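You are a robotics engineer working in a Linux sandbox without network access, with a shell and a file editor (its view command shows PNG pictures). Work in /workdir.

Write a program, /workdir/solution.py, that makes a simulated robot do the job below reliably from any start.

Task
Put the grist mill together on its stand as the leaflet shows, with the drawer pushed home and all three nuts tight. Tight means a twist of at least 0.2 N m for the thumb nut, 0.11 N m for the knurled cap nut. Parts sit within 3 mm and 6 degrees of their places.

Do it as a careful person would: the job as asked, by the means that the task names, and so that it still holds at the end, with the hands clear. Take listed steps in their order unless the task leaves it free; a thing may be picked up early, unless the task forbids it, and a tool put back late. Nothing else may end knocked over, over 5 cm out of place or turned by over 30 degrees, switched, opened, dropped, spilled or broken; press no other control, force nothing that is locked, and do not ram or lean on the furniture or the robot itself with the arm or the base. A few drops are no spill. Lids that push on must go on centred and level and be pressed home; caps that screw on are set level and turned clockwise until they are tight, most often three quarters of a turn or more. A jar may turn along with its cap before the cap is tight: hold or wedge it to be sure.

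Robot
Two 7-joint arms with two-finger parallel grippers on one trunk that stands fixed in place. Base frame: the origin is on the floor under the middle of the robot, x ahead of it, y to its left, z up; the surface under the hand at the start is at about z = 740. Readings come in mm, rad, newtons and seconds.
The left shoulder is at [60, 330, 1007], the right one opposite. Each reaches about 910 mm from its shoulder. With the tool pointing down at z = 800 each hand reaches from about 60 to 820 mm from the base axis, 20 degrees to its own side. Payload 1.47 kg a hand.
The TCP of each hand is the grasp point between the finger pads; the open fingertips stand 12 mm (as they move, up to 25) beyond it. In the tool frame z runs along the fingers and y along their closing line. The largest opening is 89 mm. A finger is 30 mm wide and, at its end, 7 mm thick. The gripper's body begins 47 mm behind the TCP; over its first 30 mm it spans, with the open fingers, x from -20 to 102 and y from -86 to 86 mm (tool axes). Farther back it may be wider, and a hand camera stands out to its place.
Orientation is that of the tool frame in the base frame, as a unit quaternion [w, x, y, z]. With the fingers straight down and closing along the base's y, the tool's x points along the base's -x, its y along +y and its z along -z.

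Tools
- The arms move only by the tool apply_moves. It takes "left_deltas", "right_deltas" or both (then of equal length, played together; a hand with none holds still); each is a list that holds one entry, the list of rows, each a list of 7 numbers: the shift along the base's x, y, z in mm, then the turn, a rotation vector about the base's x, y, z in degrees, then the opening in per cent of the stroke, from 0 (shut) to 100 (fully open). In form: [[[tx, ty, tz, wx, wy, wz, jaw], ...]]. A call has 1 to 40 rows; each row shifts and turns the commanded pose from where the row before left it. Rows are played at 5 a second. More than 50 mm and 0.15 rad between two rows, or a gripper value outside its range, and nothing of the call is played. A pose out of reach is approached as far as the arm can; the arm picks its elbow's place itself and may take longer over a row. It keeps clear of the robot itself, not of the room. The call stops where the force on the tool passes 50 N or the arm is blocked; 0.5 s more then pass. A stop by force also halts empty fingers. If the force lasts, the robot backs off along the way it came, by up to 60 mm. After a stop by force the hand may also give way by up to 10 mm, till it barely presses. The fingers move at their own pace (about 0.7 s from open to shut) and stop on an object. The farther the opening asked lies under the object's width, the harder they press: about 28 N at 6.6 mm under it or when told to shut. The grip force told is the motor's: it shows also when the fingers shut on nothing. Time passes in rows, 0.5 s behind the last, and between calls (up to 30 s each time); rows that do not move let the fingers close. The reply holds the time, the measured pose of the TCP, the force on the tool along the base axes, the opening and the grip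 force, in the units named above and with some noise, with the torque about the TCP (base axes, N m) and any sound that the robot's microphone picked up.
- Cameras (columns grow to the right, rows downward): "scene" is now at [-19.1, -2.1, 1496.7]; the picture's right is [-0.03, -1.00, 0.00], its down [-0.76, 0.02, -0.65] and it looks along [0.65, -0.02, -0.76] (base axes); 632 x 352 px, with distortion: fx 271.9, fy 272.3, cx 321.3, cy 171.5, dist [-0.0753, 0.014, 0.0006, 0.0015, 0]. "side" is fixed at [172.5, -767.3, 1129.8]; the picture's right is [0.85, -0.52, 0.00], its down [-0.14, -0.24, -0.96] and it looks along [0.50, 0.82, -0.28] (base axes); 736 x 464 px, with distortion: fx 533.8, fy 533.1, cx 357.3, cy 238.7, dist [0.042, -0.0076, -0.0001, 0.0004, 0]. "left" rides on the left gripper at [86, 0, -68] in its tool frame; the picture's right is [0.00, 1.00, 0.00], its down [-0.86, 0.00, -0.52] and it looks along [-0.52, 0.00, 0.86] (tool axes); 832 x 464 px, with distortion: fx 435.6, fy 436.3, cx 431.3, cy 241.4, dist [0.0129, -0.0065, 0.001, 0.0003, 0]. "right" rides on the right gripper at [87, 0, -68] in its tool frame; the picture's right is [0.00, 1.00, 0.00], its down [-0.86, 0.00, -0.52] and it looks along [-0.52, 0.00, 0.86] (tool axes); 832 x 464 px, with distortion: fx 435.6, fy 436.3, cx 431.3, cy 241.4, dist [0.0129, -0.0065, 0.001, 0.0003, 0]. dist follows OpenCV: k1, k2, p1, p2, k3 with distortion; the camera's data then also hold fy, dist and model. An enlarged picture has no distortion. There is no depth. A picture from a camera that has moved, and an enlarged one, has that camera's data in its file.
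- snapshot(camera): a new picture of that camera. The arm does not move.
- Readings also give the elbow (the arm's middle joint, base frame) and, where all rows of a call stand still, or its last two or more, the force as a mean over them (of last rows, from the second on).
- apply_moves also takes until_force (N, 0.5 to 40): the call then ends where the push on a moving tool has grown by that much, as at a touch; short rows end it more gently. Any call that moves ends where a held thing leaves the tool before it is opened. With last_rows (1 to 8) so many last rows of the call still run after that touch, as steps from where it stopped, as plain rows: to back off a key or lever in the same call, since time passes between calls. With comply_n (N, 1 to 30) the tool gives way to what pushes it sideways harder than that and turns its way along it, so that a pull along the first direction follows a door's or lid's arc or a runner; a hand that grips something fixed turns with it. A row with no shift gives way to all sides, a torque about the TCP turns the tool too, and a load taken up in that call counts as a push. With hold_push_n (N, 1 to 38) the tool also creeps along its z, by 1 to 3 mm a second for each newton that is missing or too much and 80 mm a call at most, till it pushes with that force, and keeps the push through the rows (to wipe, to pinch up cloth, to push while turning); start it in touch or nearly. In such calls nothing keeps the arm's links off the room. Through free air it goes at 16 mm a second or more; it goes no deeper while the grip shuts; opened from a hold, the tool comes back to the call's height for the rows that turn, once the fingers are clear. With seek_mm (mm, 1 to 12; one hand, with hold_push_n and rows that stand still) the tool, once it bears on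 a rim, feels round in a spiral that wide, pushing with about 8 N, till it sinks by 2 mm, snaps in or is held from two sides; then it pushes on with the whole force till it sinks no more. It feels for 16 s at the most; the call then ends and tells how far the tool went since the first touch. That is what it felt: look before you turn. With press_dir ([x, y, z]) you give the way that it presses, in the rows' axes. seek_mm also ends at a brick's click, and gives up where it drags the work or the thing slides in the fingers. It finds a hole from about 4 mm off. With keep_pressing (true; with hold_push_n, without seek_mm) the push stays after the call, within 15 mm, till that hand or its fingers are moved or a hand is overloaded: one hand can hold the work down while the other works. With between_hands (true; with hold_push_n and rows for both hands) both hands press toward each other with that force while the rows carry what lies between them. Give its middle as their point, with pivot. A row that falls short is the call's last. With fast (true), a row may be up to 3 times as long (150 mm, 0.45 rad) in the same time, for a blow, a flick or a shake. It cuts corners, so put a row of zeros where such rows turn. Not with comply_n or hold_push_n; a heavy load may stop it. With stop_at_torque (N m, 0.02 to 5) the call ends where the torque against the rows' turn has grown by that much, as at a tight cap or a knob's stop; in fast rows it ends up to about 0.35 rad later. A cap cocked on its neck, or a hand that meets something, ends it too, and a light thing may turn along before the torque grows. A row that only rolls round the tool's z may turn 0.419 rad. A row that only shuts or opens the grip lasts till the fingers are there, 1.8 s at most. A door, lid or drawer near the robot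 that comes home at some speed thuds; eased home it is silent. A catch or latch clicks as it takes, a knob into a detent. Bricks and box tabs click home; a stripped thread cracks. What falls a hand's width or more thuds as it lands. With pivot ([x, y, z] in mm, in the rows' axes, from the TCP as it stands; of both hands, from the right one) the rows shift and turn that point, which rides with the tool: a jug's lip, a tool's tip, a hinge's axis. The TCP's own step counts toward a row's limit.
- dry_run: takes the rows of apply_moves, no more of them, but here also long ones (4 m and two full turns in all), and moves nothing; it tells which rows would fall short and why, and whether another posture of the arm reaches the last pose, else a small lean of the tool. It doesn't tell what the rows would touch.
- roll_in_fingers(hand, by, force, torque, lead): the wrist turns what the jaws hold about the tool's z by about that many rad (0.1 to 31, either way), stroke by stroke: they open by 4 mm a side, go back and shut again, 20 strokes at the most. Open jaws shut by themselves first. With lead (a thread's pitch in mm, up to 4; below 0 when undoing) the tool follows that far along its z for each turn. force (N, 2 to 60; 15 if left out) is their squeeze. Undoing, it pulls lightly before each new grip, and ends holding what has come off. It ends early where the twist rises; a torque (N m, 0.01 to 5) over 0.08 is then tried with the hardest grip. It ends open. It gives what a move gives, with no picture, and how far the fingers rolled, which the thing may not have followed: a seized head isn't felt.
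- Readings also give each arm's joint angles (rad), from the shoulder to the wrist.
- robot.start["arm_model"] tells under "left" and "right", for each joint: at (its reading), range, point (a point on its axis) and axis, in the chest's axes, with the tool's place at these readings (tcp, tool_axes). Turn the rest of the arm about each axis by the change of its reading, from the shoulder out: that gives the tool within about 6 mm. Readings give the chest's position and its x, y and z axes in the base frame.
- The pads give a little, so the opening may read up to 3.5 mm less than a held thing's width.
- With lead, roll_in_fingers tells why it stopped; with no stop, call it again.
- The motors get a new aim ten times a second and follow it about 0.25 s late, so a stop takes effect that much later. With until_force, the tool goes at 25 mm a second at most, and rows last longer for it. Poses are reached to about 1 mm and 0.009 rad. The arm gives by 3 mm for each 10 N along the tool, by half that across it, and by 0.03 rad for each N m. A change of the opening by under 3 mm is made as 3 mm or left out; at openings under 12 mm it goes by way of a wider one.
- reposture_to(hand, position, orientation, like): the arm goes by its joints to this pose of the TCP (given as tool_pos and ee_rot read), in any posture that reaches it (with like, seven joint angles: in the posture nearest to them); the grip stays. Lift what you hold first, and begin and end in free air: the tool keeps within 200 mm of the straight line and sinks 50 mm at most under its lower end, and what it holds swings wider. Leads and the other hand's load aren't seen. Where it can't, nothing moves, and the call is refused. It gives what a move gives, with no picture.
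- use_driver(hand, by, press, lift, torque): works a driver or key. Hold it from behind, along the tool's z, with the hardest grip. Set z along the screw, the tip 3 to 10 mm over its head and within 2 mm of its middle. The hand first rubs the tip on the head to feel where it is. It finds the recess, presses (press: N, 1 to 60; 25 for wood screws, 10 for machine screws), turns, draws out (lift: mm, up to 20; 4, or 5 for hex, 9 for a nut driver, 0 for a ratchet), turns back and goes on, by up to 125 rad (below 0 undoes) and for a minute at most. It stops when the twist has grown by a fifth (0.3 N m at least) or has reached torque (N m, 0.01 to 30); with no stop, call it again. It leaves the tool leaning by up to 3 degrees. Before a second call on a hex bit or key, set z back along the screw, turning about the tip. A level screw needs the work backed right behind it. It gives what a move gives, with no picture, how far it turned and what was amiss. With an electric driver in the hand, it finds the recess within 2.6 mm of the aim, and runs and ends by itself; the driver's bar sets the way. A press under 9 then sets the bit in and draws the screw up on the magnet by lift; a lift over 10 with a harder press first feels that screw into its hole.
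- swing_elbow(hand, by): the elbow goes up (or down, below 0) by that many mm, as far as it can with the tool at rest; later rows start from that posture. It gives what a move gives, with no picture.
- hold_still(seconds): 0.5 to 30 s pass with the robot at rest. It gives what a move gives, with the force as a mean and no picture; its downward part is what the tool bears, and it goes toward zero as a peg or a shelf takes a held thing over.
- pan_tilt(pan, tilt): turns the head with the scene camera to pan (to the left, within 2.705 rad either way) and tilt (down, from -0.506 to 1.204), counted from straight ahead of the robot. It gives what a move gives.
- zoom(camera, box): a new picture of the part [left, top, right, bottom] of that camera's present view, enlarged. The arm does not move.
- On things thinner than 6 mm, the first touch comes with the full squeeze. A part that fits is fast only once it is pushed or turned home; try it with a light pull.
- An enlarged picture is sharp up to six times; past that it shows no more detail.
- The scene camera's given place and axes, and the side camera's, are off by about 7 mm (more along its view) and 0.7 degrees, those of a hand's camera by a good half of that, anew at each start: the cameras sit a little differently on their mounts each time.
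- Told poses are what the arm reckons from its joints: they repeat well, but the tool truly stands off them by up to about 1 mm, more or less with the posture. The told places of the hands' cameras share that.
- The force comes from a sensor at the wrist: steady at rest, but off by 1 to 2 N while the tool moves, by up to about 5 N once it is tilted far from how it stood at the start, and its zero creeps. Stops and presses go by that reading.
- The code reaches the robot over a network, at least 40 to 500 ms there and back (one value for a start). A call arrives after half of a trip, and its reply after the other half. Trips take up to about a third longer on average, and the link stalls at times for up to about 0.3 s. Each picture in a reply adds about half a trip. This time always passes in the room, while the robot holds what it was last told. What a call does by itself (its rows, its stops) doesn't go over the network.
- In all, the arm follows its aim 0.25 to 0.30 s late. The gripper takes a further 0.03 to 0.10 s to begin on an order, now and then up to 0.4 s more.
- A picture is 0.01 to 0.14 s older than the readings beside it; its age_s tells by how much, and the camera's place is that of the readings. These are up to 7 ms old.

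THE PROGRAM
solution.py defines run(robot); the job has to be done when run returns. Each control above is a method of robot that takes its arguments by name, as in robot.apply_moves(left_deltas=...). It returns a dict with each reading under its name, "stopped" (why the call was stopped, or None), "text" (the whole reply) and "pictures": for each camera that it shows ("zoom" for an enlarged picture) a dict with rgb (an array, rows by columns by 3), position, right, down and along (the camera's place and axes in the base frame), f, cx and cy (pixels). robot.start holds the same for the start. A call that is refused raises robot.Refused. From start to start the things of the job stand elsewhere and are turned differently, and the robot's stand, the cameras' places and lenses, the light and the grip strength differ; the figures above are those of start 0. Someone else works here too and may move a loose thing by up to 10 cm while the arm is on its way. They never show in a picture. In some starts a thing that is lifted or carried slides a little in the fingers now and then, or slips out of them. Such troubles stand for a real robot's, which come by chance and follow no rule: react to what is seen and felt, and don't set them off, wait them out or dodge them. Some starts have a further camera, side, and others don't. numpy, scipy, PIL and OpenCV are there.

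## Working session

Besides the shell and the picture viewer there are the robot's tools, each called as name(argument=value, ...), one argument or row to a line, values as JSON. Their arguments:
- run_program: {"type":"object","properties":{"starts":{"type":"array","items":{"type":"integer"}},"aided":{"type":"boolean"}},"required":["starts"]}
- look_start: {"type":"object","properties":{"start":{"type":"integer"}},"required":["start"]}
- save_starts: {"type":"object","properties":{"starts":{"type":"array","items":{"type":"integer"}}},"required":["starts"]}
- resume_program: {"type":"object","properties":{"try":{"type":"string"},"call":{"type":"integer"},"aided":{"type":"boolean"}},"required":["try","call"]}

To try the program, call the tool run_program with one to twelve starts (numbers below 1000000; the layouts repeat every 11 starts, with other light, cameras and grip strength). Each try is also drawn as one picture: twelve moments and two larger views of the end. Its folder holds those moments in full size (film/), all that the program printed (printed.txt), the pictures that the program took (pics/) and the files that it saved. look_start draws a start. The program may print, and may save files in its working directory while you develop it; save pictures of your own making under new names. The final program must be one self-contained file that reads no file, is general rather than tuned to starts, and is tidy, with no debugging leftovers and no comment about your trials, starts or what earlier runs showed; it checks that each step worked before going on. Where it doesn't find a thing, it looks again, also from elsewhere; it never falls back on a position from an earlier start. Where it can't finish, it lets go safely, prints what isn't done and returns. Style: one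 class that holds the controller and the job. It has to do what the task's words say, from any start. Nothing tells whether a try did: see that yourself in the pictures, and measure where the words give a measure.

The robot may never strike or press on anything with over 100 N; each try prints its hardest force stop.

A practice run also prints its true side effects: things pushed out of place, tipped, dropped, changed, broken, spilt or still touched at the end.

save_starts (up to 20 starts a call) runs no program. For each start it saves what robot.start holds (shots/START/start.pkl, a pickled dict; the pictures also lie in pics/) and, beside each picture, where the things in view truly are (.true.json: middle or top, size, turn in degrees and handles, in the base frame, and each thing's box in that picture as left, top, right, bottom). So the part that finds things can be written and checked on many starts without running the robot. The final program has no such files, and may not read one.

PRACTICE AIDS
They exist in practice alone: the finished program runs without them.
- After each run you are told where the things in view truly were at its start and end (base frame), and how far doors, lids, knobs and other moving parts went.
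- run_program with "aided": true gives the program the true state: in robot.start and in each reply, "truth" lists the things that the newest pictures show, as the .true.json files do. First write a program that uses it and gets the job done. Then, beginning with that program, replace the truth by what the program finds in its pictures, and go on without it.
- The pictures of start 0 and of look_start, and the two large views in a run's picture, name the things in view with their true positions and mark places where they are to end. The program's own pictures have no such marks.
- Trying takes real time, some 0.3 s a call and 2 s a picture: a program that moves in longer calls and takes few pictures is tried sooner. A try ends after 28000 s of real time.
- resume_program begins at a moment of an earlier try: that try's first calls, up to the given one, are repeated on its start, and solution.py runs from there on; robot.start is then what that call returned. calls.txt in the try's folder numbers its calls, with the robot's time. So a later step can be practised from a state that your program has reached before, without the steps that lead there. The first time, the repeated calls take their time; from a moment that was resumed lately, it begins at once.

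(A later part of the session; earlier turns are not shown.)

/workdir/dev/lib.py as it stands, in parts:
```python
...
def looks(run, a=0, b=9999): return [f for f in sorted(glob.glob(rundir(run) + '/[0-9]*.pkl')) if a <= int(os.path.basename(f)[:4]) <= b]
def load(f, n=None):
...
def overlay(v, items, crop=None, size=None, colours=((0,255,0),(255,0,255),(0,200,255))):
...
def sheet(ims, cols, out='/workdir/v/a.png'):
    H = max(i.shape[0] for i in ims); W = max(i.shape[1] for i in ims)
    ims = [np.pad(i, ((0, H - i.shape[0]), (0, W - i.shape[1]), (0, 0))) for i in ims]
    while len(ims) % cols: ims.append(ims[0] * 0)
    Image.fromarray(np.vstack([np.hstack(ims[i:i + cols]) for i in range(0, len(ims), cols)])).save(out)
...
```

run_program(
  starts=[51,52,54,56,58,60,61,63,64,65],
  aided=true,
)

```text
start 51: the program ran to its end; ended at 2053 s after 979 calls; force stops 0; side effects: none; picture: runs/026_start51/film.png
truly, at the start (base frame, mm): grits drawer middle [483.0, 362.0, 760.0], turned -161.0 degrees; sieve ring middle [511.0, 75.0, 745.0], turned 37.0 degrees; brass bush middle [669.0, 102.0, 748.0], turned -83.0 degrees; brass bush middle [449.0, 6.0, 748.0], turned -18.0 degrees; mill spindle middle [706.0, -284.0, 816.0], turned -84.0 degrees; cone burr middle [727.0, 80.0, 751.0], turned -157.0 degrees; feed worm middle [887.0, -106.0, 752.0], turned -104.0 degrees; burr housing middle [688.0, 238.0, 758.0], turned 169.0 degrees; ring burr middle [510.0, 176.0, 751.0], turned -137.0 degrees; enamel hopper middle [705.0, 411.0, 763.0], turned -2.0 degrees; spacer sleeve middle [695.0, -174.0, 790.0], turned -84.0 degrees; spacer sleeve middle [700.0, -224.0, 790.0], turned -84.0 degrees; bridge bar middle [645.0, -239.0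, 760.0], turned -84.0 degrees; mill crank middle [460.0, -70.0, 759.0], turned 147.0 degrees; thumb nut middle [749.0, 2.0, 746.0], turned 0.0 degrees; thumb nut middle [808.0, -68.0, 746.0], turned 93.0 degrees
truly, at the end (base frame, mm): grits drawer middle [615.0, -30.0, 766.0], turned -90.0 degrees; sieve ring middle [629.0, -30.0, 803.0], turned 94.0 degrees; brass bush middle [628.0, -30.0, 898.0], turned -15.0 degrees; mill spindle middle [628.0, -30.0, 867.0], turned 75.0 degrees; cone burr middle [628.0, -29.0, 829.0], turned -163.0 degrees; feed worm middle [628.0, -30.0, 852.0], turned 77.0 degrees; burr housing middle [628.0, -30.0, 816.0], turned -90.0 degrees; ring burr middle [628.0, -30.0, 832.0], turned -91.0 degrees; enamel hopper middle [628.0, -31.0, 857.0], turned -39.0 degrees; spacer sleeve middle [628.0, 36.0, 848.0], turned 151.0 degrees; spacer sleeve middle [628.0, -96.0, 848.0], turned 89.0 degrees; bridge bar middle [628.0, -30.0, 894.0], turned 90.0 degrees; mill crank middle [660.0, -48.0, 934.0], turned -30.0 degrees; thumb nut middle [628.0, -96.0, 904.0], turned -52.0 degrees; thumb nut middle [628.0, 36.0, 904.0], turned -22.0 degrees; knurled cap nut middle [629.0, -30.0, 933.0], turned 0.0 degrees
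#364 fit the burr housing: the part isn't where it was
#407 fit the burr housing: the arm can't go there (it found no way there; nothing moved)
#525 fit the hopper: the part slipped out of the fingers
#580 fit the hopper: the part slipped out of the fingers
#970 The mill is put together.
calls 970 cpu 178

start 52: the program ran to its end; ended at 2944 s after 1593 calls; force stops 0; side effects: none; picture: runs/026_start52/film.png
truly, at the start (base frame, mm): grits drawer middle [445.0, 304.0, 760.0], turned -7.0 degrees; sieve ring middle [426.0, -44.0, 745.0], turned -4.0 degrees; brass bush middle [795.0, -131.0, 748.0], turned -94.0 degrees; brass bush middle [504.0, -105.0, 748.0], turned -127.0 degrees; mill spindle middle [697.0, -366.0, 816.0], turned -91.0 degrees; cone burr middle [843.0, -293.0, 751.0], turned -93.0 degrees; feed worm middle [363.0, -311.0, 752.0], turned 59.0 degrees; burr housing middle [626.0, 180.0, 758.0], turned 151.0 degrees; ring burr middle [741.0, 55.0, 751.0], turned 94.0 degrees; enamel hopper middle [697.0, 347.0, 763.0], turned -163.0 degrees; spacer sleeve middle [699.0, -256.0, 790.0], turned -91.0 degrees; spacer sleeve middle [698.0, -306.0, 790.0], turned -91.0 degrees; bridge bar middle [642.0, -315.0, 760.0], turned -91.0 degrees; mill crank middle [790.0, -85.0, 759.0], turned -2.0 degrees; thumb nut middle [510.0, -43.0, 746.0], turned 45.0 degrees; thumb nut middle [685.0, -149.0, 746.0], turned -92.0 degrees
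truly, at the end (base frame, mm): grits drawer middle [615.0, -30.0, 766.0], turned -90.0 degrees; sieve ring middle [360.0, -332.0, 761.0], turned 98.0 degrees; brass bush middle [795.0, -131.0, 748.0], turned -94.0 degrees; brass bush middle [628.0, -30.0, 806.0], turned -90.0 degrees; mill spindle middle [628.0, -30.0, 867.0], turned -90.0 degrees; cone burr middle [628.0, -30.0, 829.0], turned -150.0 degrees; feed worm middle [364.0, -308.0, 752.0], turned 63.0 degrees; burr housing middle [626.0, 180.0, 758.0], turned 151.0 degrees; ring burr middle [482.0, 140.0, 751.0], turned -86.0 degrees; enamel hopper middle [697.0, 347.0, 763.0], turned -163.0 degrees; spacer sleeve middle [699.0, -256.0, 790.0], turned -91.0 degrees; spacer sleeve middle [698.0, -306.0, 790.0], turned -91.0 degrees; bridge bar middle [642.0, -315.0, 760.0], turned -91.0 degrees; mill crank middle [500.0, -301.0, 759.0], turned 87.0 degrees; thumb nut middle [361.0, -60.0, 746.0], turned 43.0 degrees; thumb nut middle [685.0, -149.0, 746.0], turned -92.0 degrees
#339 fit the feed worm: the part isn't where it was
#700 fit the feed worm: the part isn't found
#750 fit the feed worm: the part isn't where it was
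#943 fit the feed worm: the part isn't where it was
#1304 fit the feed worm: the part isn't found
#1589 fit the feed worm: the part isn't where it was
#1589 fit the feed worm: giving up
#1593 Not done: fit the feed worm, fit the burr housing, fit the ring burr, fit the hopper, fit the left sleeve, fit the right sleeve, fit the bridge bar, fit the left thumb nut, fit the right thumb nut, fit the upper bush, fit the crank, fit the cap nut, turn the crank to its place.
calls 1593 cpu 1032

start 54: the program ran to its end; ended at 1713 s after 659 calls; force stops 0; side effects: none; picture: runs/026_start54/film.png
truly, at the start (base frame, mm): grits drawer middle [483.0, 345.0, 760.0], turned -147.0 degrees; sieve ring middle [673.0, 123.0, 745.0], turned 123.0 degrees; brass bush middle [866.0, -233.0, 748.0], turned 180.0 degrees; brass bush middle [542.0, -206.0, 748.0], turned -164.0 degrees; mill spindle middle [706.0, -374.0, 816.0], turned -83.0 degrees; cone burr middle [541.0, 59.0, 751.0], turned -110.0 degrees; feed worm middle [364.0, -153.0, 752.0], turned -102.0 degrees; burr housing middle [810.0, -104.0, 758.0], turned -164.0 degrees; ring burr middle [416.0, 134.0, 751.0], turned -49.0 degrees; enamel hopper middle [678.0, 245.0, 763.0], turned 96.0 degrees; spacer sleeve middle [692.0, -265.0, 790.0], turned -83.0 degrees; spacer sleeve middle [699.0, -314.0, 790.0], turned -83.0 degrees; bridge bar middle [644.0, -332.0, 760.0], turned -83.0 degrees; mill crank middle [714.0, -198.0, 759.0], turned -6.0 degrees; thumb nut middle [457.0, -121.0, 746.0], turned -93.0 degrees; thumb nut middle [472.0, -348.0, 746.0], turned -69.0 degrees
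truly, at the end (base frame, mm): grits drawer middle [615.0, -80.0, 766.0], turned -90.0 degrees; sieve ring middle [628.0, -80.0, 803.0], turned 135.0 degrees; brass bush middle [628.0, -80.0, 898.0], turned 75.0 degrees; brass bush middle [628.0, -80.0, 806.0], turned 154.0 degrees; mill spindle middle [628.0, -80.0, 867.0], turned 87.0 degrees; cone burr middle [628.0, -79.0, 829.0], turned -152.0 degrees; feed worm middle [628.0, -80.0, 852.0], turned -152.0 degrees; burr housing middle [628.0, -80.0, 816.0], turned 90.0 degrees; ring burr middle [628.0, -80.0, 832.0], turned -90.0 degrees; enamel hopper middle [628.0, -81.0, 857.0], turned -16.0 degrees; spacer sleeve middle [628.0, -15.0, 848.0], turned 88.0 degrees; spacer sleeve middle [627.0, -146.0, 848.0], turned 63.0 degrees; bridge bar middle [628.0, -80.0, 894.0], turned 90.0 degrees; mill crank middle [658.0, -98.0, 934.0], turned -32.0 degrees; thumb nut middle [628.0, -146.0, 904.0], turned -135.0 degrees; thumb nut middle [628.0, -14.0, 904.0], turned -43.0 degrees
#658 The mill is put together.
calls 658 cpu 68

start 56: the program ran to its end; ended at 1712 s after 708 calls; force stops 0; side effects: none; picture: runs/026_start56/film.png
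truly, at the start (base frame, mm): grits drawer middle [578.0, 399.0, 760.0], turned 11.0 degrees; sieve ring middle [506.0, -73.0, 745.0], turned -124.0 degrees; brass bush middle [902.0, -202.0, 748.0], turned 162.0 degrees; brass bush middle [801.0, -286.0, 748.0], turned 149.0 degrees; mill spindle middle [676.0, -393.0, 816.0], turned -101.0 degrees; cone burr middle [518.0, -249.0, 751.0], turned 173.0 degrees; feed worm middle [453.0, -265.0, 752.0], turned -10.0 degrees; burr housing middle [658.0, 115.0, 758.0], turned 20.0 degrees; ring burr middle [542.0, 239.0, 751.0], turned 0.0 degrees; enamel hopper middle [718.0, 413.0, 763.0], turned 7.0 degrees; spacer sleeve middle [698.0, -285.0, 790.0], turned -101.0 degrees; spacer sleeve middle [688.0, -334.0, 790.0], turned -101.0 degrees; bridge bar middle [631.0, -333.0, 760.0], turned -101.0 degrees; mill crank middle [359.0, 235.0, 759.0], turned 49.0 degrees; thumb nut middle [505.0, 73.0, 746.0], turned -86.0 degrees; thumb nut middle [715.0, -34.0, 746.0], turned -31.0 degrees
truly, at the end (base frame, mm): grits drawer middle [615.0, -29.0, 766.0], turned -90.0 degrees; sieve ring middle [629.0, -30.0, 803.0], turned -61.0 degrees; brass bush middle [629.0, -31.0, 898.0], turned 73.0 degrees; brass bush middle [628.0, -30.0, 806.0], turned -146.0 degrees; mill spindle middle [629.0, -31.0, 867.0], turned 75.0 degrees; cone burr middle [628.0, -31.0, 829.0], turned 76.0 degrees; feed worm middle [628.0, -31.0, 852.0], turned -106.0 degrees; burr housing middle [628.0, -30.0, 816.0], turned 90.0 degrees; ring burr middle [628.0, -29.0, 832.0], turned -91.0 degrees; enamel hopper middle [628.0, -29.0, 857.0], turned -120.0 degrees; spacer sleeve middle [629.0, 36.0, 848.0], turned 155.0 degrees; spacer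 sleeve middle [628.0, -96.0, 848.0], turned 88.0 degrees; bridge bar middle [628.0, -30.0, 894.0], turned 90.0 degrees; mill crank middle [660.0, -49.0, 934.0], turned -30.0 degrees; thumb nut middle [628.0, 36.0, 904.0], turned -53.0 degrees; thumb nut middle [628.0, -96.0, 904.0], turned -172.0 degrees
#92 fit the drawer: the part isn't where it was
#705 The mill is put together.
calls 705 cpu 71

start 58: the program ran to its end; ended at 1975 s after 874 calls; force stops 0; side effects: none; picture: runs/026_start58/film.png
truly, at the start (base frame, mm): grits drawer middle [626.0, 314.0, 760.0], turned -95.0 degrees; sieve ring middle [560.0, 141.0, 745.0], turned 53.0 degrees; brass bush middle [536.0, -266.0, 748.0], turned -173.0 degrees; mill spindle middle [735.0, -293.0, 816.0], turned -88.0 degrees; cone burr middle [522.0, -3.0, 751.0], turned 131.0 degrees; feed worm middle [577.0, -131.0, 752.0], turned -110.0 degrees; burr housing middle [769.0, 240.0, 758.0], turned -99.0 degrees; ring burr middle [531.0, 496.0, 751.0], turned -35.0 degrees; enamel hopper middle [728.0, 447.0, 763.0], turned -87.0 degrees; spacer sleeve middle [731.0, -183.0, 790.0], turned -88.0 degrees; spacer sleeve middle [733.0, -233.0, 790.0], turned -88.0 degrees; bridge bar middle [677.0, -245.0, 760.0], turned -88.0 degrees; mill crank middle [396.0, 185.0, 759.0], turned 109.0 degrees; thumb nut middle [598.0, -190.0, 746.0], turned -144.0 degrees; thumb nut middle [519.0, -205.0, 746.0], turned -19.0 degrees; knurled cap nut middle [830.0, -347.0, 747.0], turned -111.0 degrees
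truly, at the end (base frame, mm): grits drawer middle [665.0, 21.0, 766.0], turned -90.0 degrees; sieve ring middle [678.0, 20.0, 803.0], turned 159.0 degrees; brass bush middle [678.0, 20.0, 898.0], turned -45.0 degrees; mill spindle middle [679.0, 20.0, 867.0], turned -164.0 degrees; cone burr middle [678.0, 21.0, 829.0], turned 16.0 degrees; feed worm middle [678.0, 21.0, 852.0], turned 75.0 degrees; burr housing middle [678.0, 20.0, 816.0], turned -90.0 degrees; ring burr middle [678.0, 21.0, 832.0], turned -90.0 degrees; enamel hopper middle [678.0, 21.0, 857.0], turned -143.0 degrees; spacer sleeve middle [678.0, 86.0, 848.0], turned -135.0 degrees; spacer sleeve middle [678.0, -46.0, 848.0], turned 155.0 degrees; bridge bar middle [678.0, 21.0, 894.0], turned -90.0 degrees; mill crank middle [709.0, 3.0, 934.0], turned -29.0 degrees; thumb nut middle [678.0, -46.0, 904.0], turned -149.0 degrees; thumb nut middle [678.0, 86.0, 904.0], turned 119.0 degrees; knurled cap nut middle [679.0, 20.0, 933.0], turned -11.0 degrees
#164 fit the sieve ring: the part slipped out of the fingers
#246 fit the lower bush: the part slipped out of the fingers
#872 The mill is put together.
calls 872 cpu 160

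start 60: the program ran to its end; ended at 1466 s after 671 calls; force stops 0; side effects: none; picture: runs/026_start60/film.png
truly, at the start (base frame, mm): grits drawer middle [572.0, 393.0, 760.0], turned -104.0 degrees; sieve ring middle [538.0, 5.0, 745.0], turned 71.0 degrees; brass bush middle [562.0, -194.0, 748.0], turned 157.0 degrees; brass bush middle [371.0, -124.0, 748.0], turned 71.0 degrees; mill spindle middle [788.0, -314.0, 816.0], turned -72.0 degrees; cone burr middle [542.0, -131.0, 751.0], turned 129.0 degrees; feed worm middle [630.0, -169.0, 752.0], turned 111.0 degrees; burr housing middle [697.0, 242.0, 758.0], turned 163.0 degrees; ring burr middle [550.0, 126.0, 751.0], turned 26.0 degrees; enamel hopper middle [748.0, 446.0, 763.0], turned -146.0 degrees; spacer sleeve middle [754.0, -209.0, 790.0], turned -72.0 degrees; spacer sleeve middle [769.0, -257.0, 790.0], turned -72.0 degrees; bridge bar middle [719.0, -284.0, 760.0], turned -72.0 degrees; mill crank middle [845.0, 25.0, 759.0], turned 15.0 degrees; thumb nut middle [679.0, -125.0, 746.0], turned -86.0 degrees; thumb nut middle [502.0, -249.0, 746.0], turned -48.0 degrees
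truly, at the end (base frame, mm): grits drawer middle [665.0, 21.0, 766.0], turned -90.0 degrees; sieve ring middle [678.0, 20.0, 803.0], turned 131.0 degrees; brass bush middle [678.0, 20.0, 898.0], turned 164.0 degrees; brass bush middle [678.0, 20.0, 806.0], turned 105.0 degrees; mill spindle middle [679.0, 20.0, 867.0], turned 144.0 degrees; cone burr middle [679.0, 20.0, 829.0], turned -39.0 degrees; feed worm middle [679.0, 20.0, 852.0], turned -158.0 degrees; burr housing middle [678.0, 20.0, 816.0], turned -90.0 degrees; ring burr middle [678.0, 20.0, 832.0], turned 90.0 degrees; enamel hopper middle [679.0, 20.0, 857.0], turned 156.0 degrees; spacer sleeve middle [679.0, 86.0, 848.0], turned 49.0 degrees; spacer sleeve middle [679.0, -46.0, 848.0], turned -51.0 degrees; bridge bar middle [678.0, 20.0, 894.0], turned -90.0 degrees; mill crank middle [710.0, 3.0, 934.0], turned -29.0 degrees; thumb nut middle [678.0, -46.0, 904.0], turned 144.0 degrees; thumb nut middle [678.0, 86.0, 904.0], turned -99.0 degrees
#669 The mill is put together.
calls 669 cpu 53

start 61: the program ran to its end; ended at 1737 s after 685 calls; force stops 0; side effects: none; picture: runs/026_start61/film.png
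truly, at the start (base frame, mm): grits drawer middle [479.0, 342.0, 760.0], turned 3.0 degrees; sieve ring middle [777.0, -10.0, 745.0], turned -156.0 degrees; brass bush middle [393.0, -80.0, 748.0], turned -105.0 degrees; brass bush middle [515.0, -399.0, 748.0], turned -29.0 degrees; mill spindle middle [762.0, -326.0, 816.0], turned -103.0 degrees; cone burr middle [540.0, -169.0, 751.0], turned 125.0 degrees; feed worm middle [635.0, -385.0, 752.0], turned 90.0 degrees; burr housing middle [734.0, 176.0, 758.0], turned -88.0 degrees; ring burr middle [567.0, 229.0, 751.0], turned 75.0 degrees; enamel hopper middle [706.0, 423.0, 763.0], turned -29.0 degrees; spacer sleeve middle [786.0, -219.0, 790.0], turned -103.0 degrees; spacer sleeve middle [775.0, -268.0, 790.0], turned -103.0 degrees; bridge bar middle [718.0, -265.0, 760.0], turned -103.0 degrees; mill crank middle [556.0, 122.0, 759.0], turned 114.0 degrees; thumb nut middle [465.0, -252.0, 746.0], turned -10.0 degrees; thumb nut middle [465.0, 26.0, 746.0], turned 33.0 degrees
truly, at the end (base frame, mm): grits drawer middle [615.0, -30.0, 766.0], turned -90.0 degrees; sieve ring middle [628.0, -30.0, 803.0], turned 116.0 degrees; brass bush middle [628.0, -30.0, 806.0], turned -78.0 degrees; brass bush middle [629.0, -31.0, 898.0], turned -15.0 degrees; mill spindle middle [629.0, -30.0, 867.0], turned 76.0 degrees; cone burr middle [629.0, -30.0, 829.0], turned -164.0 degrees; feed worm middle [629.0, -30.0, 852.0], turned 17.0 degrees; burr housing middle [628.0, -30.0, 816.0], turned -90.0 degrees; ring burr middle [628.0, -30.0, 832.0], turned 90.0 degrees; enamel hopper middle [628.0, -30.0, 857.0], turned -146.0 degrees; spacer sleeve middle [628.0, -96.0, 848.0], turned 172.0 degrees; spacer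 sleeve middle [627.0, 36.0, 848.0], turned -170.0 degrees; bridge bar middle [628.0, -30.0, 894.0], turned 90.0 degrees; mill crank middle [660.0, -48.0, 934.0], turned -29.0 degrees; thumb nut middle [628.0, 36.0, 904.0], turned -83.0 degrees; thumb nut middle [628.0, -96.0, 904.0], turned 69.0 degrees
#522 fit the upper bush: the fingers have missed the part
#684 The mill is put together.
calls 684 cpu 64

start 63: the program ran to its end; ended at 2534 s after 1158 calls; force stops 0; side effects: none; picture: runs/026_start63/film.png
truly, at the start (base frame, mm): grits drawer middle [445.0, 304.0, 760.0], turned -7.0 degrees; sieve ring middle [426.0, -44.0, 745.0], turned -4.0 degrees; brass bush middle [795.0, -131.0, 748.0], turned -94.0 degrees; brass bush middle [504.0, -105.0, 748.0], turned -127.0 degrees; mill spindle middle [697.0, -366.0, 816.0], turned -91.0 degrees; cone burr middle [843.0, -293.0, 751.0], turned -93.0 degrees; feed worm middle [363.0, -311.0, 752.0], turned 59.0 degrees; burr housing middle [626.0, 180.0, 758.0], turned 151.0 degrees; ring burr middle [741.0, 55.0, 751.0], turned 94.0 degrees; enamel hopper middle [697.0, 347.0, 763.0], turned -163.0 degrees; spacer sleeve middle [699.0, -256.0, 790.0], turned -91.0 degrees; spacer sleeve middle [698.0, -306.0, 790.0], turned -91.0 degrees; bridge bar middle [642.0, -315.0, 760.0], turned -91.0 degrees; mill crank middle [790.0, -85.0, 759.0], turned -2.0 degrees; thumb nut middle [510.0, -43.0, 746.0], turned 45.0 degrees; thumb nut middle [685.0, -149.0, 746.0], turned -92.0 degrees
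truly, at the end (base frame, mm): grits drawer middle [615.0, -30.0, 766.0], turned -90.0 degrees; sieve ring middle [628.0, -30.0, 803.0], turned 55.0 degrees; brass bush middle [795.0, -131.0, 748.0], turned -94.0 degrees; brass bush middle [628.0, -30.0, 806.0], turned -54.0 degrees; mill spindle middle [629.0, -30.0, 867.0], turned -84.0 degrees; cone burr middle [628.0, -30.0, 829.0], turned -142.0 degrees; feed worm middle [629.0, -30.0, 852.0], turned 157.0 degrees; burr housing middle [628.0, -30.0, 816.0], turned -90.0 degrees; ring burr middle [629.0, -30.0, 832.0], turned -90.0 degrees; enamel hopper middle [628.0, -30.0, 857.0], turned 78.0 degrees; spacer sleeve middle [628.0, 36.0, 848.0], turned 150.0 degrees; spacer sleeve middle [628.0, -97.0, 848.0], turned 178.0 degrees; bridge bar middle [642.0, -315.0, 760.0], turned -91.0 degrees; mill crank middle [500.0, -299.0, 759.0], turned 88.0 degrees; thumb nut middle [360.0, -60.0, 746.0], turned 28.0 degrees; thumb nut middle [685.0, -149.0, 746.0], turned -92.0 degrees
#144 fit the drawer: the part slipped out of the fingers
#514 fit the right sleeve: the part slipped out of the fingers
#586 fit the right sleeve: the part isn't seen in its seat
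#700 fit the right sleeve: the part isn't where it was
#875 fit the right sleeve: there is no way to carry the part
#1050 fit the right sleeve: there is no way to carry the part
#1154 fit the right sleeve: the part isn't where it was
#1154 fit the right sleeve: giving up
#1157 Not done: fit the right sleeve, fit the bridge bar, fit the left thumb nut, fit the right thumb nut, fit the upper bush, fit the crank, fit the cap nut, turn the crank to its place.
calls 1157 cpu 887

start 64: the program ran to its end; ended at 1604 s after 685 calls; force stops 0; side effects: none; picture: runs/026_start64/film.png
truly, at the start (base frame, mm): grits drawer middle [466.0, 471.0, 760.0], turned -94.0 degrees; sieve ring middle [474.0, 217.0, 745.0], turned 17.0 degrees; brass bush middle [602.0, -193.0, 748.0], turned 87.0 degrees; brass bush middle [804.0, -8.0, 748.0], turned -138.0 degrees; mill spindle middle [746.0, -225.0, 816.0], turned -90.0 degrees; cone burr middle [483.0, -333.0, 751.0], turned -92.0 degrees; feed worm middle [493.0, 99.0, 752.0], turned 84.0 degrees; burr housing middle [722.0, 320.0, 758.0], turned -77.0 degrees; ring burr middle [405.0, 335.0, 751.0], turned -3.0 degrees; enamel hopper middle [703.0, 483.0, 763.0], turned -103.0 degrees; spacer sleeve middle [746.0, -115.0, 790.0], turned -90.0 degrees; spacer sleeve middle [746.0, -165.0, 790.0], turned -90.0 degrees; bridge bar middle [690.0, -175.0, 760.0], turned -90.0 degrees; mill crank middle [759.0, 82.0, 759.0], turned 131.0 degrees; thumb nut middle [626.0, -49.0, 746.0], turned -69.0 degrees; thumb nut middle [529.0, -79.0, 746.0], turned -68.0 degrees
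truly, at the end (base frame, mm): grits drawer middle [615.0, 70.0, 766.0], turned -90.0 degrees; sieve ring middle [629.0, 70.0, 803.0], turned 47.0 degrees; brass bush middle [629.0, 70.0, 806.0], turned -180.0 degrees; brass bush middle [629.0, 70.0, 898.0], turned 165.0 degrees; mill spindle middle [629.0, 70.0, 867.0], turned -165.0 degrees; cone burr middle [629.0, 70.0, 829.0], turned 139.0 degrees; feed worm middle [629.0, 70.0, 852.0], turned 136.0 degrees; burr housing middle [628.0, 69.0, 816.0], turned -90.0 degrees; ring burr middle [628.0, 70.0, 832.0], turned -91.0 degrees; enamel hopper middle [628.0, 70.0, 857.0], turned 167.0 degrees; spacer sleeve middle [628.0, 136.0, 848.0], turned 21.0 degrees; spacer sleeve middle [628.0, 4.0, 848.0], turned 164.0 degrees; bridge bar middle [628.0, 71.0, 894.0], turned -90.0 degrees; mill crank middle [660.0, 52.0, 934.0], turned -30.0 degrees; thumb nut middle [628.0, 4.0, 904.0], turned -105.0 degrees; thumb nut middle [628.0, 136.0, 904.0], turned -32.0 degrees
#88 fit the drawer: the part isn't where it was
#683 The mill is put together.
calls 683 cpu 68

start 65: the program ran to its end; ended at 1790 s after 707 calls; force stops 0; side effects: none; picture: runs/026_start65/film.png
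truly, at the start (base frame, mm): grits drawer middle [483.0, 345.0, 760.0], turned -147.0 degrees; sieve ring middle [673.0, 123.0, 745.0], turned 123.0 degrees; brass bush middle [866.0, -233.0, 748.0], turned 180.0 degrees; brass bush middle [542.0, -206.0, 748.0], turned -164.0 degrees; mill spindle middle [706.0, -374.0, 816.0], turned -83.0 degrees; cone burr middle [541.0, 59.0, 751.0], turned -110.0 degrees; feed worm middle [364.0, -153.0, 752.0], turned -102.0 degrees; burr housing middle [810.0, -104.0, 758.0], turned -164.0 degrees; ring burr middle [416.0, 134.0, 751.0], turned -49.0 degrees; enamel hopper middle [678.0, 245.0, 763.0], turned 96.0 degrees; spacer sleeve middle [692.0, -265.0, 790.0], turned -83.0 degrees; spacer sleeve middle [699.0, -314.0, 790.0], turned -83.0 degrees; bridge bar middle [644.0, -332.0, 760.0], turned -83.0 degrees; mill crank middle [714.0, -198.0, 759.0], turned -6.0 degrees; thumb nut middle [457.0, -121.0, 746.0], turned -93.0 degrees; thumb nut middle [472.0, -348.0, 746.0], turned -69.0 degrees
truly, at the end (base frame, mm): grits drawer middle [615.0, -81.0, 766.0], turned -90.0 degrees; sieve ring middle [628.0, -81.0, 803.0], turned 138.0 degrees; brass bush middle [628.0, -80.0, 898.0], turned 105.0 degrees; brass bush middle [628.0, -80.0, 806.0], turned 142.0 degrees; mill spindle middle [628.0, -80.0, 867.0], turned 75.0 degrees; cone burr middle [628.0, -80.0, 829.0], turned -165.0 degrees; feed worm middle [628.0, -80.0, 852.0], turned -164.0 degrees; burr housing middle [628.0, -80.0, 816.0], turned 90.0 degrees; ring burr middle [628.0, -80.0, 832.0], turned -90.0 degrees; enamel hopper middle [628.0, -81.0, 857.0], turned -17.0 degrees; spacer sleeve middle [628.0, -15.0, 848.0], turned 97.0 degrees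; spacer sleeve middle [628.0, -146.0, 848.0], turned 98.0 degrees; bridge bar middle [628.0, -80.0, 894.0], turned 90.0 degrees; mill crank middle [659.0, -97.0, 934.0], turned -30.0 degrees; thumb nut middle [628.0, -146.0, 904.0], turned -46.0 degrees; thumb nut middle [628.0, -14.0, 904.0], turned -57.0 degrees
#493 fit the right thumb nut: the fingers have missed the part
#706 The mill is put together.
calls 706 cpu 79
```

```bash
cd /workdir; awk '{print $3}' /tmp/mem.txt | sort -n | head -1; sed -n '5p;12p' /tmp/mem.txt; awk '/==== fit the sieve/,/==== fit the spindle/' runs/026_start52/log.txt | grep -v '^#[0-9]* look' | cut -c1-210 | tail -48
```

```text
#231 t355 apply l[0. 0. 0. 0. 0. 0.]  -> [361.5  59.3 763.2] w55.6 F[-0.5, -0.1, 0.5] j7 -2.37 
    fit sieve 0.75 d [0.1 0.1 0. ] r[-0. -0. -0.]
#234 t359 apply l[ 0.  0. 60.  0.  0.  0.] until_f=12 -> [361.   59.  823.5] w55.6 F[-0.5, -0.1, -0.2] j7 -2.37 
== fetched sieve left lean 0 cost 0.4 width 56.0
#235 t361 repos l  -> [542.8  24.  884.5] w55.6 F[-0.7, 0.0, 0.2] j7 -1.52 [ 0.55  0.42  0.02  1.74 -0.02  0.99]
#236 t363 repos l  -> [627.3 -30.3 844.2] w55.6 F[-0.5, -0.1, -0.3] j7 -1.52 [ 0.55  0.84  0.03  1.17 -0.03  1.13]
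    TRUTH held sieve ring [ 0.15 -0.65  0.55] yaw 53.0 tilt 0
    fit sieve 0.77 d [-0.1 -0.   0.1] r[ 0.3 -0.1 -0. ]
    fit sieve 0.78 d [-0.1 -0.   0.2] r[ 0.4 -0.1  0. ]
    fit sieve 0.81 d [-0.4 -0.5  0.7] r[0.1 0.1 0. ]
    fit stand 0.90 d [-0.   0.1  0. ] r[0. 0. 0.]
#239 t365 apply l[-0.2  0.3 -7.  -0.6 -0.   0.1]  -> [627.1 -30.2 837.5] w55.6 F[-0.6, -0.1, 0.0] j7 -1.52 
#240 t367 apply l[  0.    0.  -19.4   0.    0.    0. ] until_f=7 -> [627.5 -30.2 820.9] w55.6 F[-0.6, 0.1, 0.8] j7 -1.52 stopped in row 4 (left hand): TOUCH
#241 t368 apply l[0. 0. 0. 0. 0. 0.]  -> [627.5 -30.2 820.9] w59.7 F[-0.5, 0.0, 0.5] j7 -1.52 
#242 t369 apply l[0. 0. 3. 0. 0. 0.] until_f=8 -> [627.7 -30.1 824.3] w59.7 F[-0.6, 0.2, 0.4] j7 -1.52 
#243 t370 apply l[0. 0. 0. 0. 0. 0.]  -> [627.6 -30.  824.2] w62.7 F[-0.7, 0.2, 0.4] j7 -1.52 
#244 t371 apply l[0. 0. 9. 0. 0. 0.] until_f=8 -> [627.6 -30.3 833.4] w62.7 F[-0.6, -0.1, 0.4] j7 -1.52 
#245 t372 apply l[0. 0. 0. 0. 0. 0.]  -> [627.5 -30.3 833.2] w69.5 F[-0.6, 0.0, 0.4] j7 -1.52 
#246 t374 apply l[ 0.  0. 18.  0.  0.  0.] until_f=8 -> [627.2 -29.8 850.7] w69.5 F[-0.5, -0.2, 0.6] j7 -1.52 
    fit sieve 0.77 d [-0.3 -0.1  0. ] r[ 0. -0. -0.]
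==== fit the lower bush (call 248)
#249 t376 apply l[0. 0. 0. 0. 0. 0.]  -> [627.2 -29.8 850.7] w35.5 F[-0.4, 0.0, 0.4] j7 -1.52 
#250 t378 repos l  -> [542.3  24.6 890.2] w35.5 F[-0.6, 0.0, 0.3] j7 -1.52 [ 0.51  0.4   0.06  1.74 -0.02  0.98]
#251 t379 repos l  -> [ 500.1 -180.3  834.7] w35.5 F[-0.7, 0.0, 0.5] j7 -2.16 [ 0.83  0.86  0.04  1.16 -0.04  1.13]
    fit bush 0.81 d [-0.1 -0.   0. ] r[ 0. -0. -0.]
#254 t381 apply l[ -0.1  -0.  -10.    0.    0.    0. ]  -> [ 499.7 -180.2  825.5] w35.5 F[-0.5, -0.1, 0.5] j7 -2.15 
#255 t384 apply l[  0.   0. -50.   0.   0.   0.] until_f=6 -> [ 499.9 -180.2  774.2] w35.5 F[-0.6, 0.0, 0.4] j7 -2.15 
#256 t385 apply l[0. 0. 0. 0. 0. 0.]  -> [ 499.7 -180.1  774.9] w21.2 F[-0.7, 0.2, 0.6] j7 -2.15 
    fit bush 0.83 d [ 0.3 -0.2 -0. ] r[ 0. -0.  0.]
#259 t389 apply l[ 0.  0. 60.  0.  0.  0.] until_f=12 -> [ 500.3 -179.9  835.1] w21.2 F[-0.6, -0.1, 0.4] j7 -2.15 
== fetched bush left lean 0 cost 0.4 width 21.9
#260 t392 repos l  -> [542.9  23.1 898.8] w21.2 F[-0.6, -0.1, 0.3] j7 -1.53 [ 0.57  0.4  -0.    1.71  0.    1.03]
#261 t394 repos l  -> [627.4 -30.  858.9] w21.2 F[-0.6, 0.0, 0.2] j7 -1.53 [ 0.56  0.82  0.01  1.15 -0.01  1.17]
    TRUTH held brass bush [ 0.55 -0.02 -0.  ] yaw -74.0 tilt 0
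    fit bush 0.81 d [0.1 0.  0. ] r[ 0.1 -0.1 -0. ]
    fit bush 0.82 d [0.1 0.1 0. ] r[ 0.5 -0.4 -0. ]
    fit bush 0.83 d [ 0.3  0.3 -0.2] r[ 0.7 -0.5 -0. ]
    fit stand 0.83 d [ 0.1 -0.  -0. ] r[0. 0. 0.]
#264 t396 apply l[ 0.   0.1 -6.8 -0.1  0.1  0.1]  -> [627.3 -30.1 852.1] w21.2 F[-0.6, 0.1, 0.3] j7 -1.53 
#265 t398 apply l[  0.    0.  -21.7   0.    0.    0. ] until_f=7 -> [627.5 -30.3 833. ] w21.2 F[-1.8, 0.4, 4.0] j7 -1.53 
#266 t399 apply l[0. 0. 0. 0. 0. 0.]  -> [627.2 -29.7 830.5] w24.8 F[-0.4, 0.0, 1.4] j7 -1.53 
#267 t400 apply l[0. 0. 3. 0. 0. 0.] until_f=8 -> [627.5 -29.7 833.4] w24.8 F[-0.6, 0.0, 0.1] j7 -1.53 
#268 t401 apply l[0. 0. 0. 0. 0. 0.]  -> [627.5 -29.7 833.1] w28.4 F[-0.7, 0.0, 0.1] j7 -1.53 
#269 t402 apply l[0. 0. 9. 0. 0. 0.] until_f=8 -> [627.4 -29.8 842.3] w28.4 F[-0.7, 0.1, 0.0] j7 -1.53 
#270 t403 apply l[0. 0. 0. 0. 0. 0.]  -> [627.5 -29.8 842.1] w36.4 F[-0.6, 0.0, 0.1] j7 -1.53 
#271 t404 apply l[ 0.  0. 18.  0.  0.  0.] until_f=8 -> [627.1 -29.5 861.3] w36.4 F[-0.5, 0.0, 0.0] j7 -1.52 
    fit bush 0.40 d [-0.1  0.  -0. ] r[-0.  0.  0.]
==== fit the spindle (call 273)awk: fatal: cannot open file `/tmp/mem.txt' for reading: No such file or directory
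sed: can't read /tmp/mem.txt: No such file or directory
```

```bash
cd /workdir; cat > /tmp/t18.py <<'EOF'
import sys; sys.path.insert(0,'/workdir/dev')
from at import *
ims=[]
for f in looks('026_start52',262,282):
    v=load(f); ims.append(overlay(v,[],size=(554,309)))
sheet(ims,2)
EOF
python3 /tmp/t18.py; for r in 51 54 56 58 60 61 63 64 65; do awk '/==== fit the lower bush/,/==== fit the spindle/' runs/026_start$r/log.txt | grep -B3 -A2 'apply .\[0. 0. 3. ' | tail -6 | awk -v r=$r '{printf "%s", (NR==1? r": ":"")} /apply/{ match($0,/-> \[[^]]*\] w[0-9.]*/); printf "%s | ", substr($0,RSTART+3,RLENGTH-3)} END{print ""}'; done; grep "== fetched bush" runs/026_*/log.txt | cut -c1-100
```

```text
51: [628.3 -30.  852.9] w22.1 | [628.8 -29.9 833. ] w22.1 | [629.2 -30.2 832.7] w24.8 | [628.8 -30.1 833.7] w24.8 | [628.8 -30.  834.3] w28.7 | [628.1 -29.6 841.9] w28.7 | 
54: [627.3 -80.9 851.3] w21.6 | [627.9 -80.7 832.2] w21.6 | [627.8 -80.7 832.4] w25.2 | [627.9 -80.7 832.4] w25.2 | [628.6 -80.4 834.4] w29.2 | [628.  -81.5 841.3] w29.2 | 
56: [629.1 -28.  853.9] w22.0 | [629.  -28.3 834.9] w21.6 | [628.9 -28.4 834.8] w25.6 | [628.9 -28.3 834.9] w25.6 | [628.9 -28.3 834.9] w28.8 | [628.7 -28.3 843. ] w28.8 | 
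58: [677.9  19.9 851.6] w22.1 | [677.8  20.  832.6] w22.1 | [678.2  19.6 832.9] w24.8 | [678.   19.8 833.7] w24.8 | [678.2  20.2 834.1] w28.8 | [678.   20.1 842.2] w28.8 | 
60: [677.8  20.1 852. ] w22.0 | [677.9  20.  832.4] w22.0 | [678.4  19.7 831.9] w24.8 | [677.7  20.5 833.4] w25.2 | [677.7  20.5 833.6] w29.2 | [677.6  20.5 841.8] w29.2 | 
61: [628.  -30.6 851.7] w22.0 | [628.3 -30.8 832.1] w22.0 | [628.2 -30.9 833.4] w24.8 | [628.2 -30.9 833.4] w24.8 | [628.4 -30.8 834. ] w28.8 | [627.8 -30.9 840.7] w28.8 | 
63: [628.2 -30.3 852.7] w22.0 | [628.4 -29.9 832.7] w22.0 | [628.5 -30.3 833.9] w24.8 | [628.5 -30.3 833.9] w24.8 | [628.9 -30.4 834.4] w28.9 | [628.3 -29.8 841.8] w28.9 | 
64: [628.4  70.9 851.2] w21.9 | [628.1  70.6 832. ] w21.9 | [628.6  70.7 833.7] w24.9 | [628.6  70.7 833.7] w24.9 | [628.1  70.6 834. ] w28.8 | [628.2  70.3 841.4] w28.8 | 
65: [627.7 -80.7 852.4] w21.6 | [628.4 -80.2 832.8] w21.6 | [628.7 -79.9 834. ] w25.7 | [628.7 -79.9 834. ] w25.7 | [627.6 -80.1 834.1] w28.4 | [628.1 -80.4 841.3] w28.4 | 
runs/026_start51/log.txt:== fetched bush left lean 0 cost 0.9 width 21.9
runs/026_start51/log.txt:== fetched bush left lean 0 cost 0.4 width 21.9
runs/026_start51/log.txt:== fetched bush right lean 0 cost 0.4 width 21.9
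runs/026_start52/log.txt:== fetched bush left lean 0 cost 0.7 width 21.9
runs/026_start52/log.txt:== fetched bush left lean 0 cost 0.4 width 21.9
runs/026_start54/log.txt:== fetched bush right lean 0 cost 0.4 width 21.9
runs/026_start54/log.txt:== fetched bush right lean -30 cost 2.9 width 21.9
runs/026_start56/log.txt:== fetched bush right lean 10 cost 3.9 width 21.9
runs/026_start56/log.txt:== fetched bush right lean -42 cost 3.9 width 21.9
runs/026_start58/log.txt:== fetched bush left lean -10 cost 8.3 width 21.9
runs/026_start58/log.txt:== fetched bush left lean 0 cost 0.4 width 21.9
runs/026_start58/log.txt:== fetched bush right lean -55 cost 60.8 width 28.0
runs/026_start58/log.txt:== fetched bush left lean 0 cost 21.0 width 21.9
runs/026_start58/log.txt:== fetched bush left lean -48 cost 5.9 width 21.9
runs/026_start58/log.txt:== fetched bush left lean 0 cost 0.4 width 21.9
runs/026_start58/log.txt:== fetched bush right lean -10 cost 1.3 width 21.9
runs/026_start60/log.txt:== fetched bush left lean 0 cost 0.4 width 21.9
runs/026_start60/log.txt:== fetched bush left lean -10 cost 1.2 width 21.9
runs/026_start61/log.txt:== fetched bush left lean 0 cost 0.4 width 21.9
runs/026_start61/log.txt:== fetched bush right lean 0 cost 0.4 width 21.9
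runs/026_start63/log.txt:== fetched bush left lean 0 cost 0.7 width 21.9
runs/026_start63/log.txt:== fetched bush left lean 0 cost 0.4 width 21.9
runs/026_start64/log.txt:== fetched bush right lean 0 cost 0.4 width 21.9
runs/026_start64/log.txt:== fetched bush right lean -37 cost 3.5 width 21.9
runs/026_start65/log.txt:== fetched bush right lean 0 cost 0.4 width 21.9
runs/026_start65/log.txt:== fetched bush right lean -30 cost 2.9 width 21.9
```

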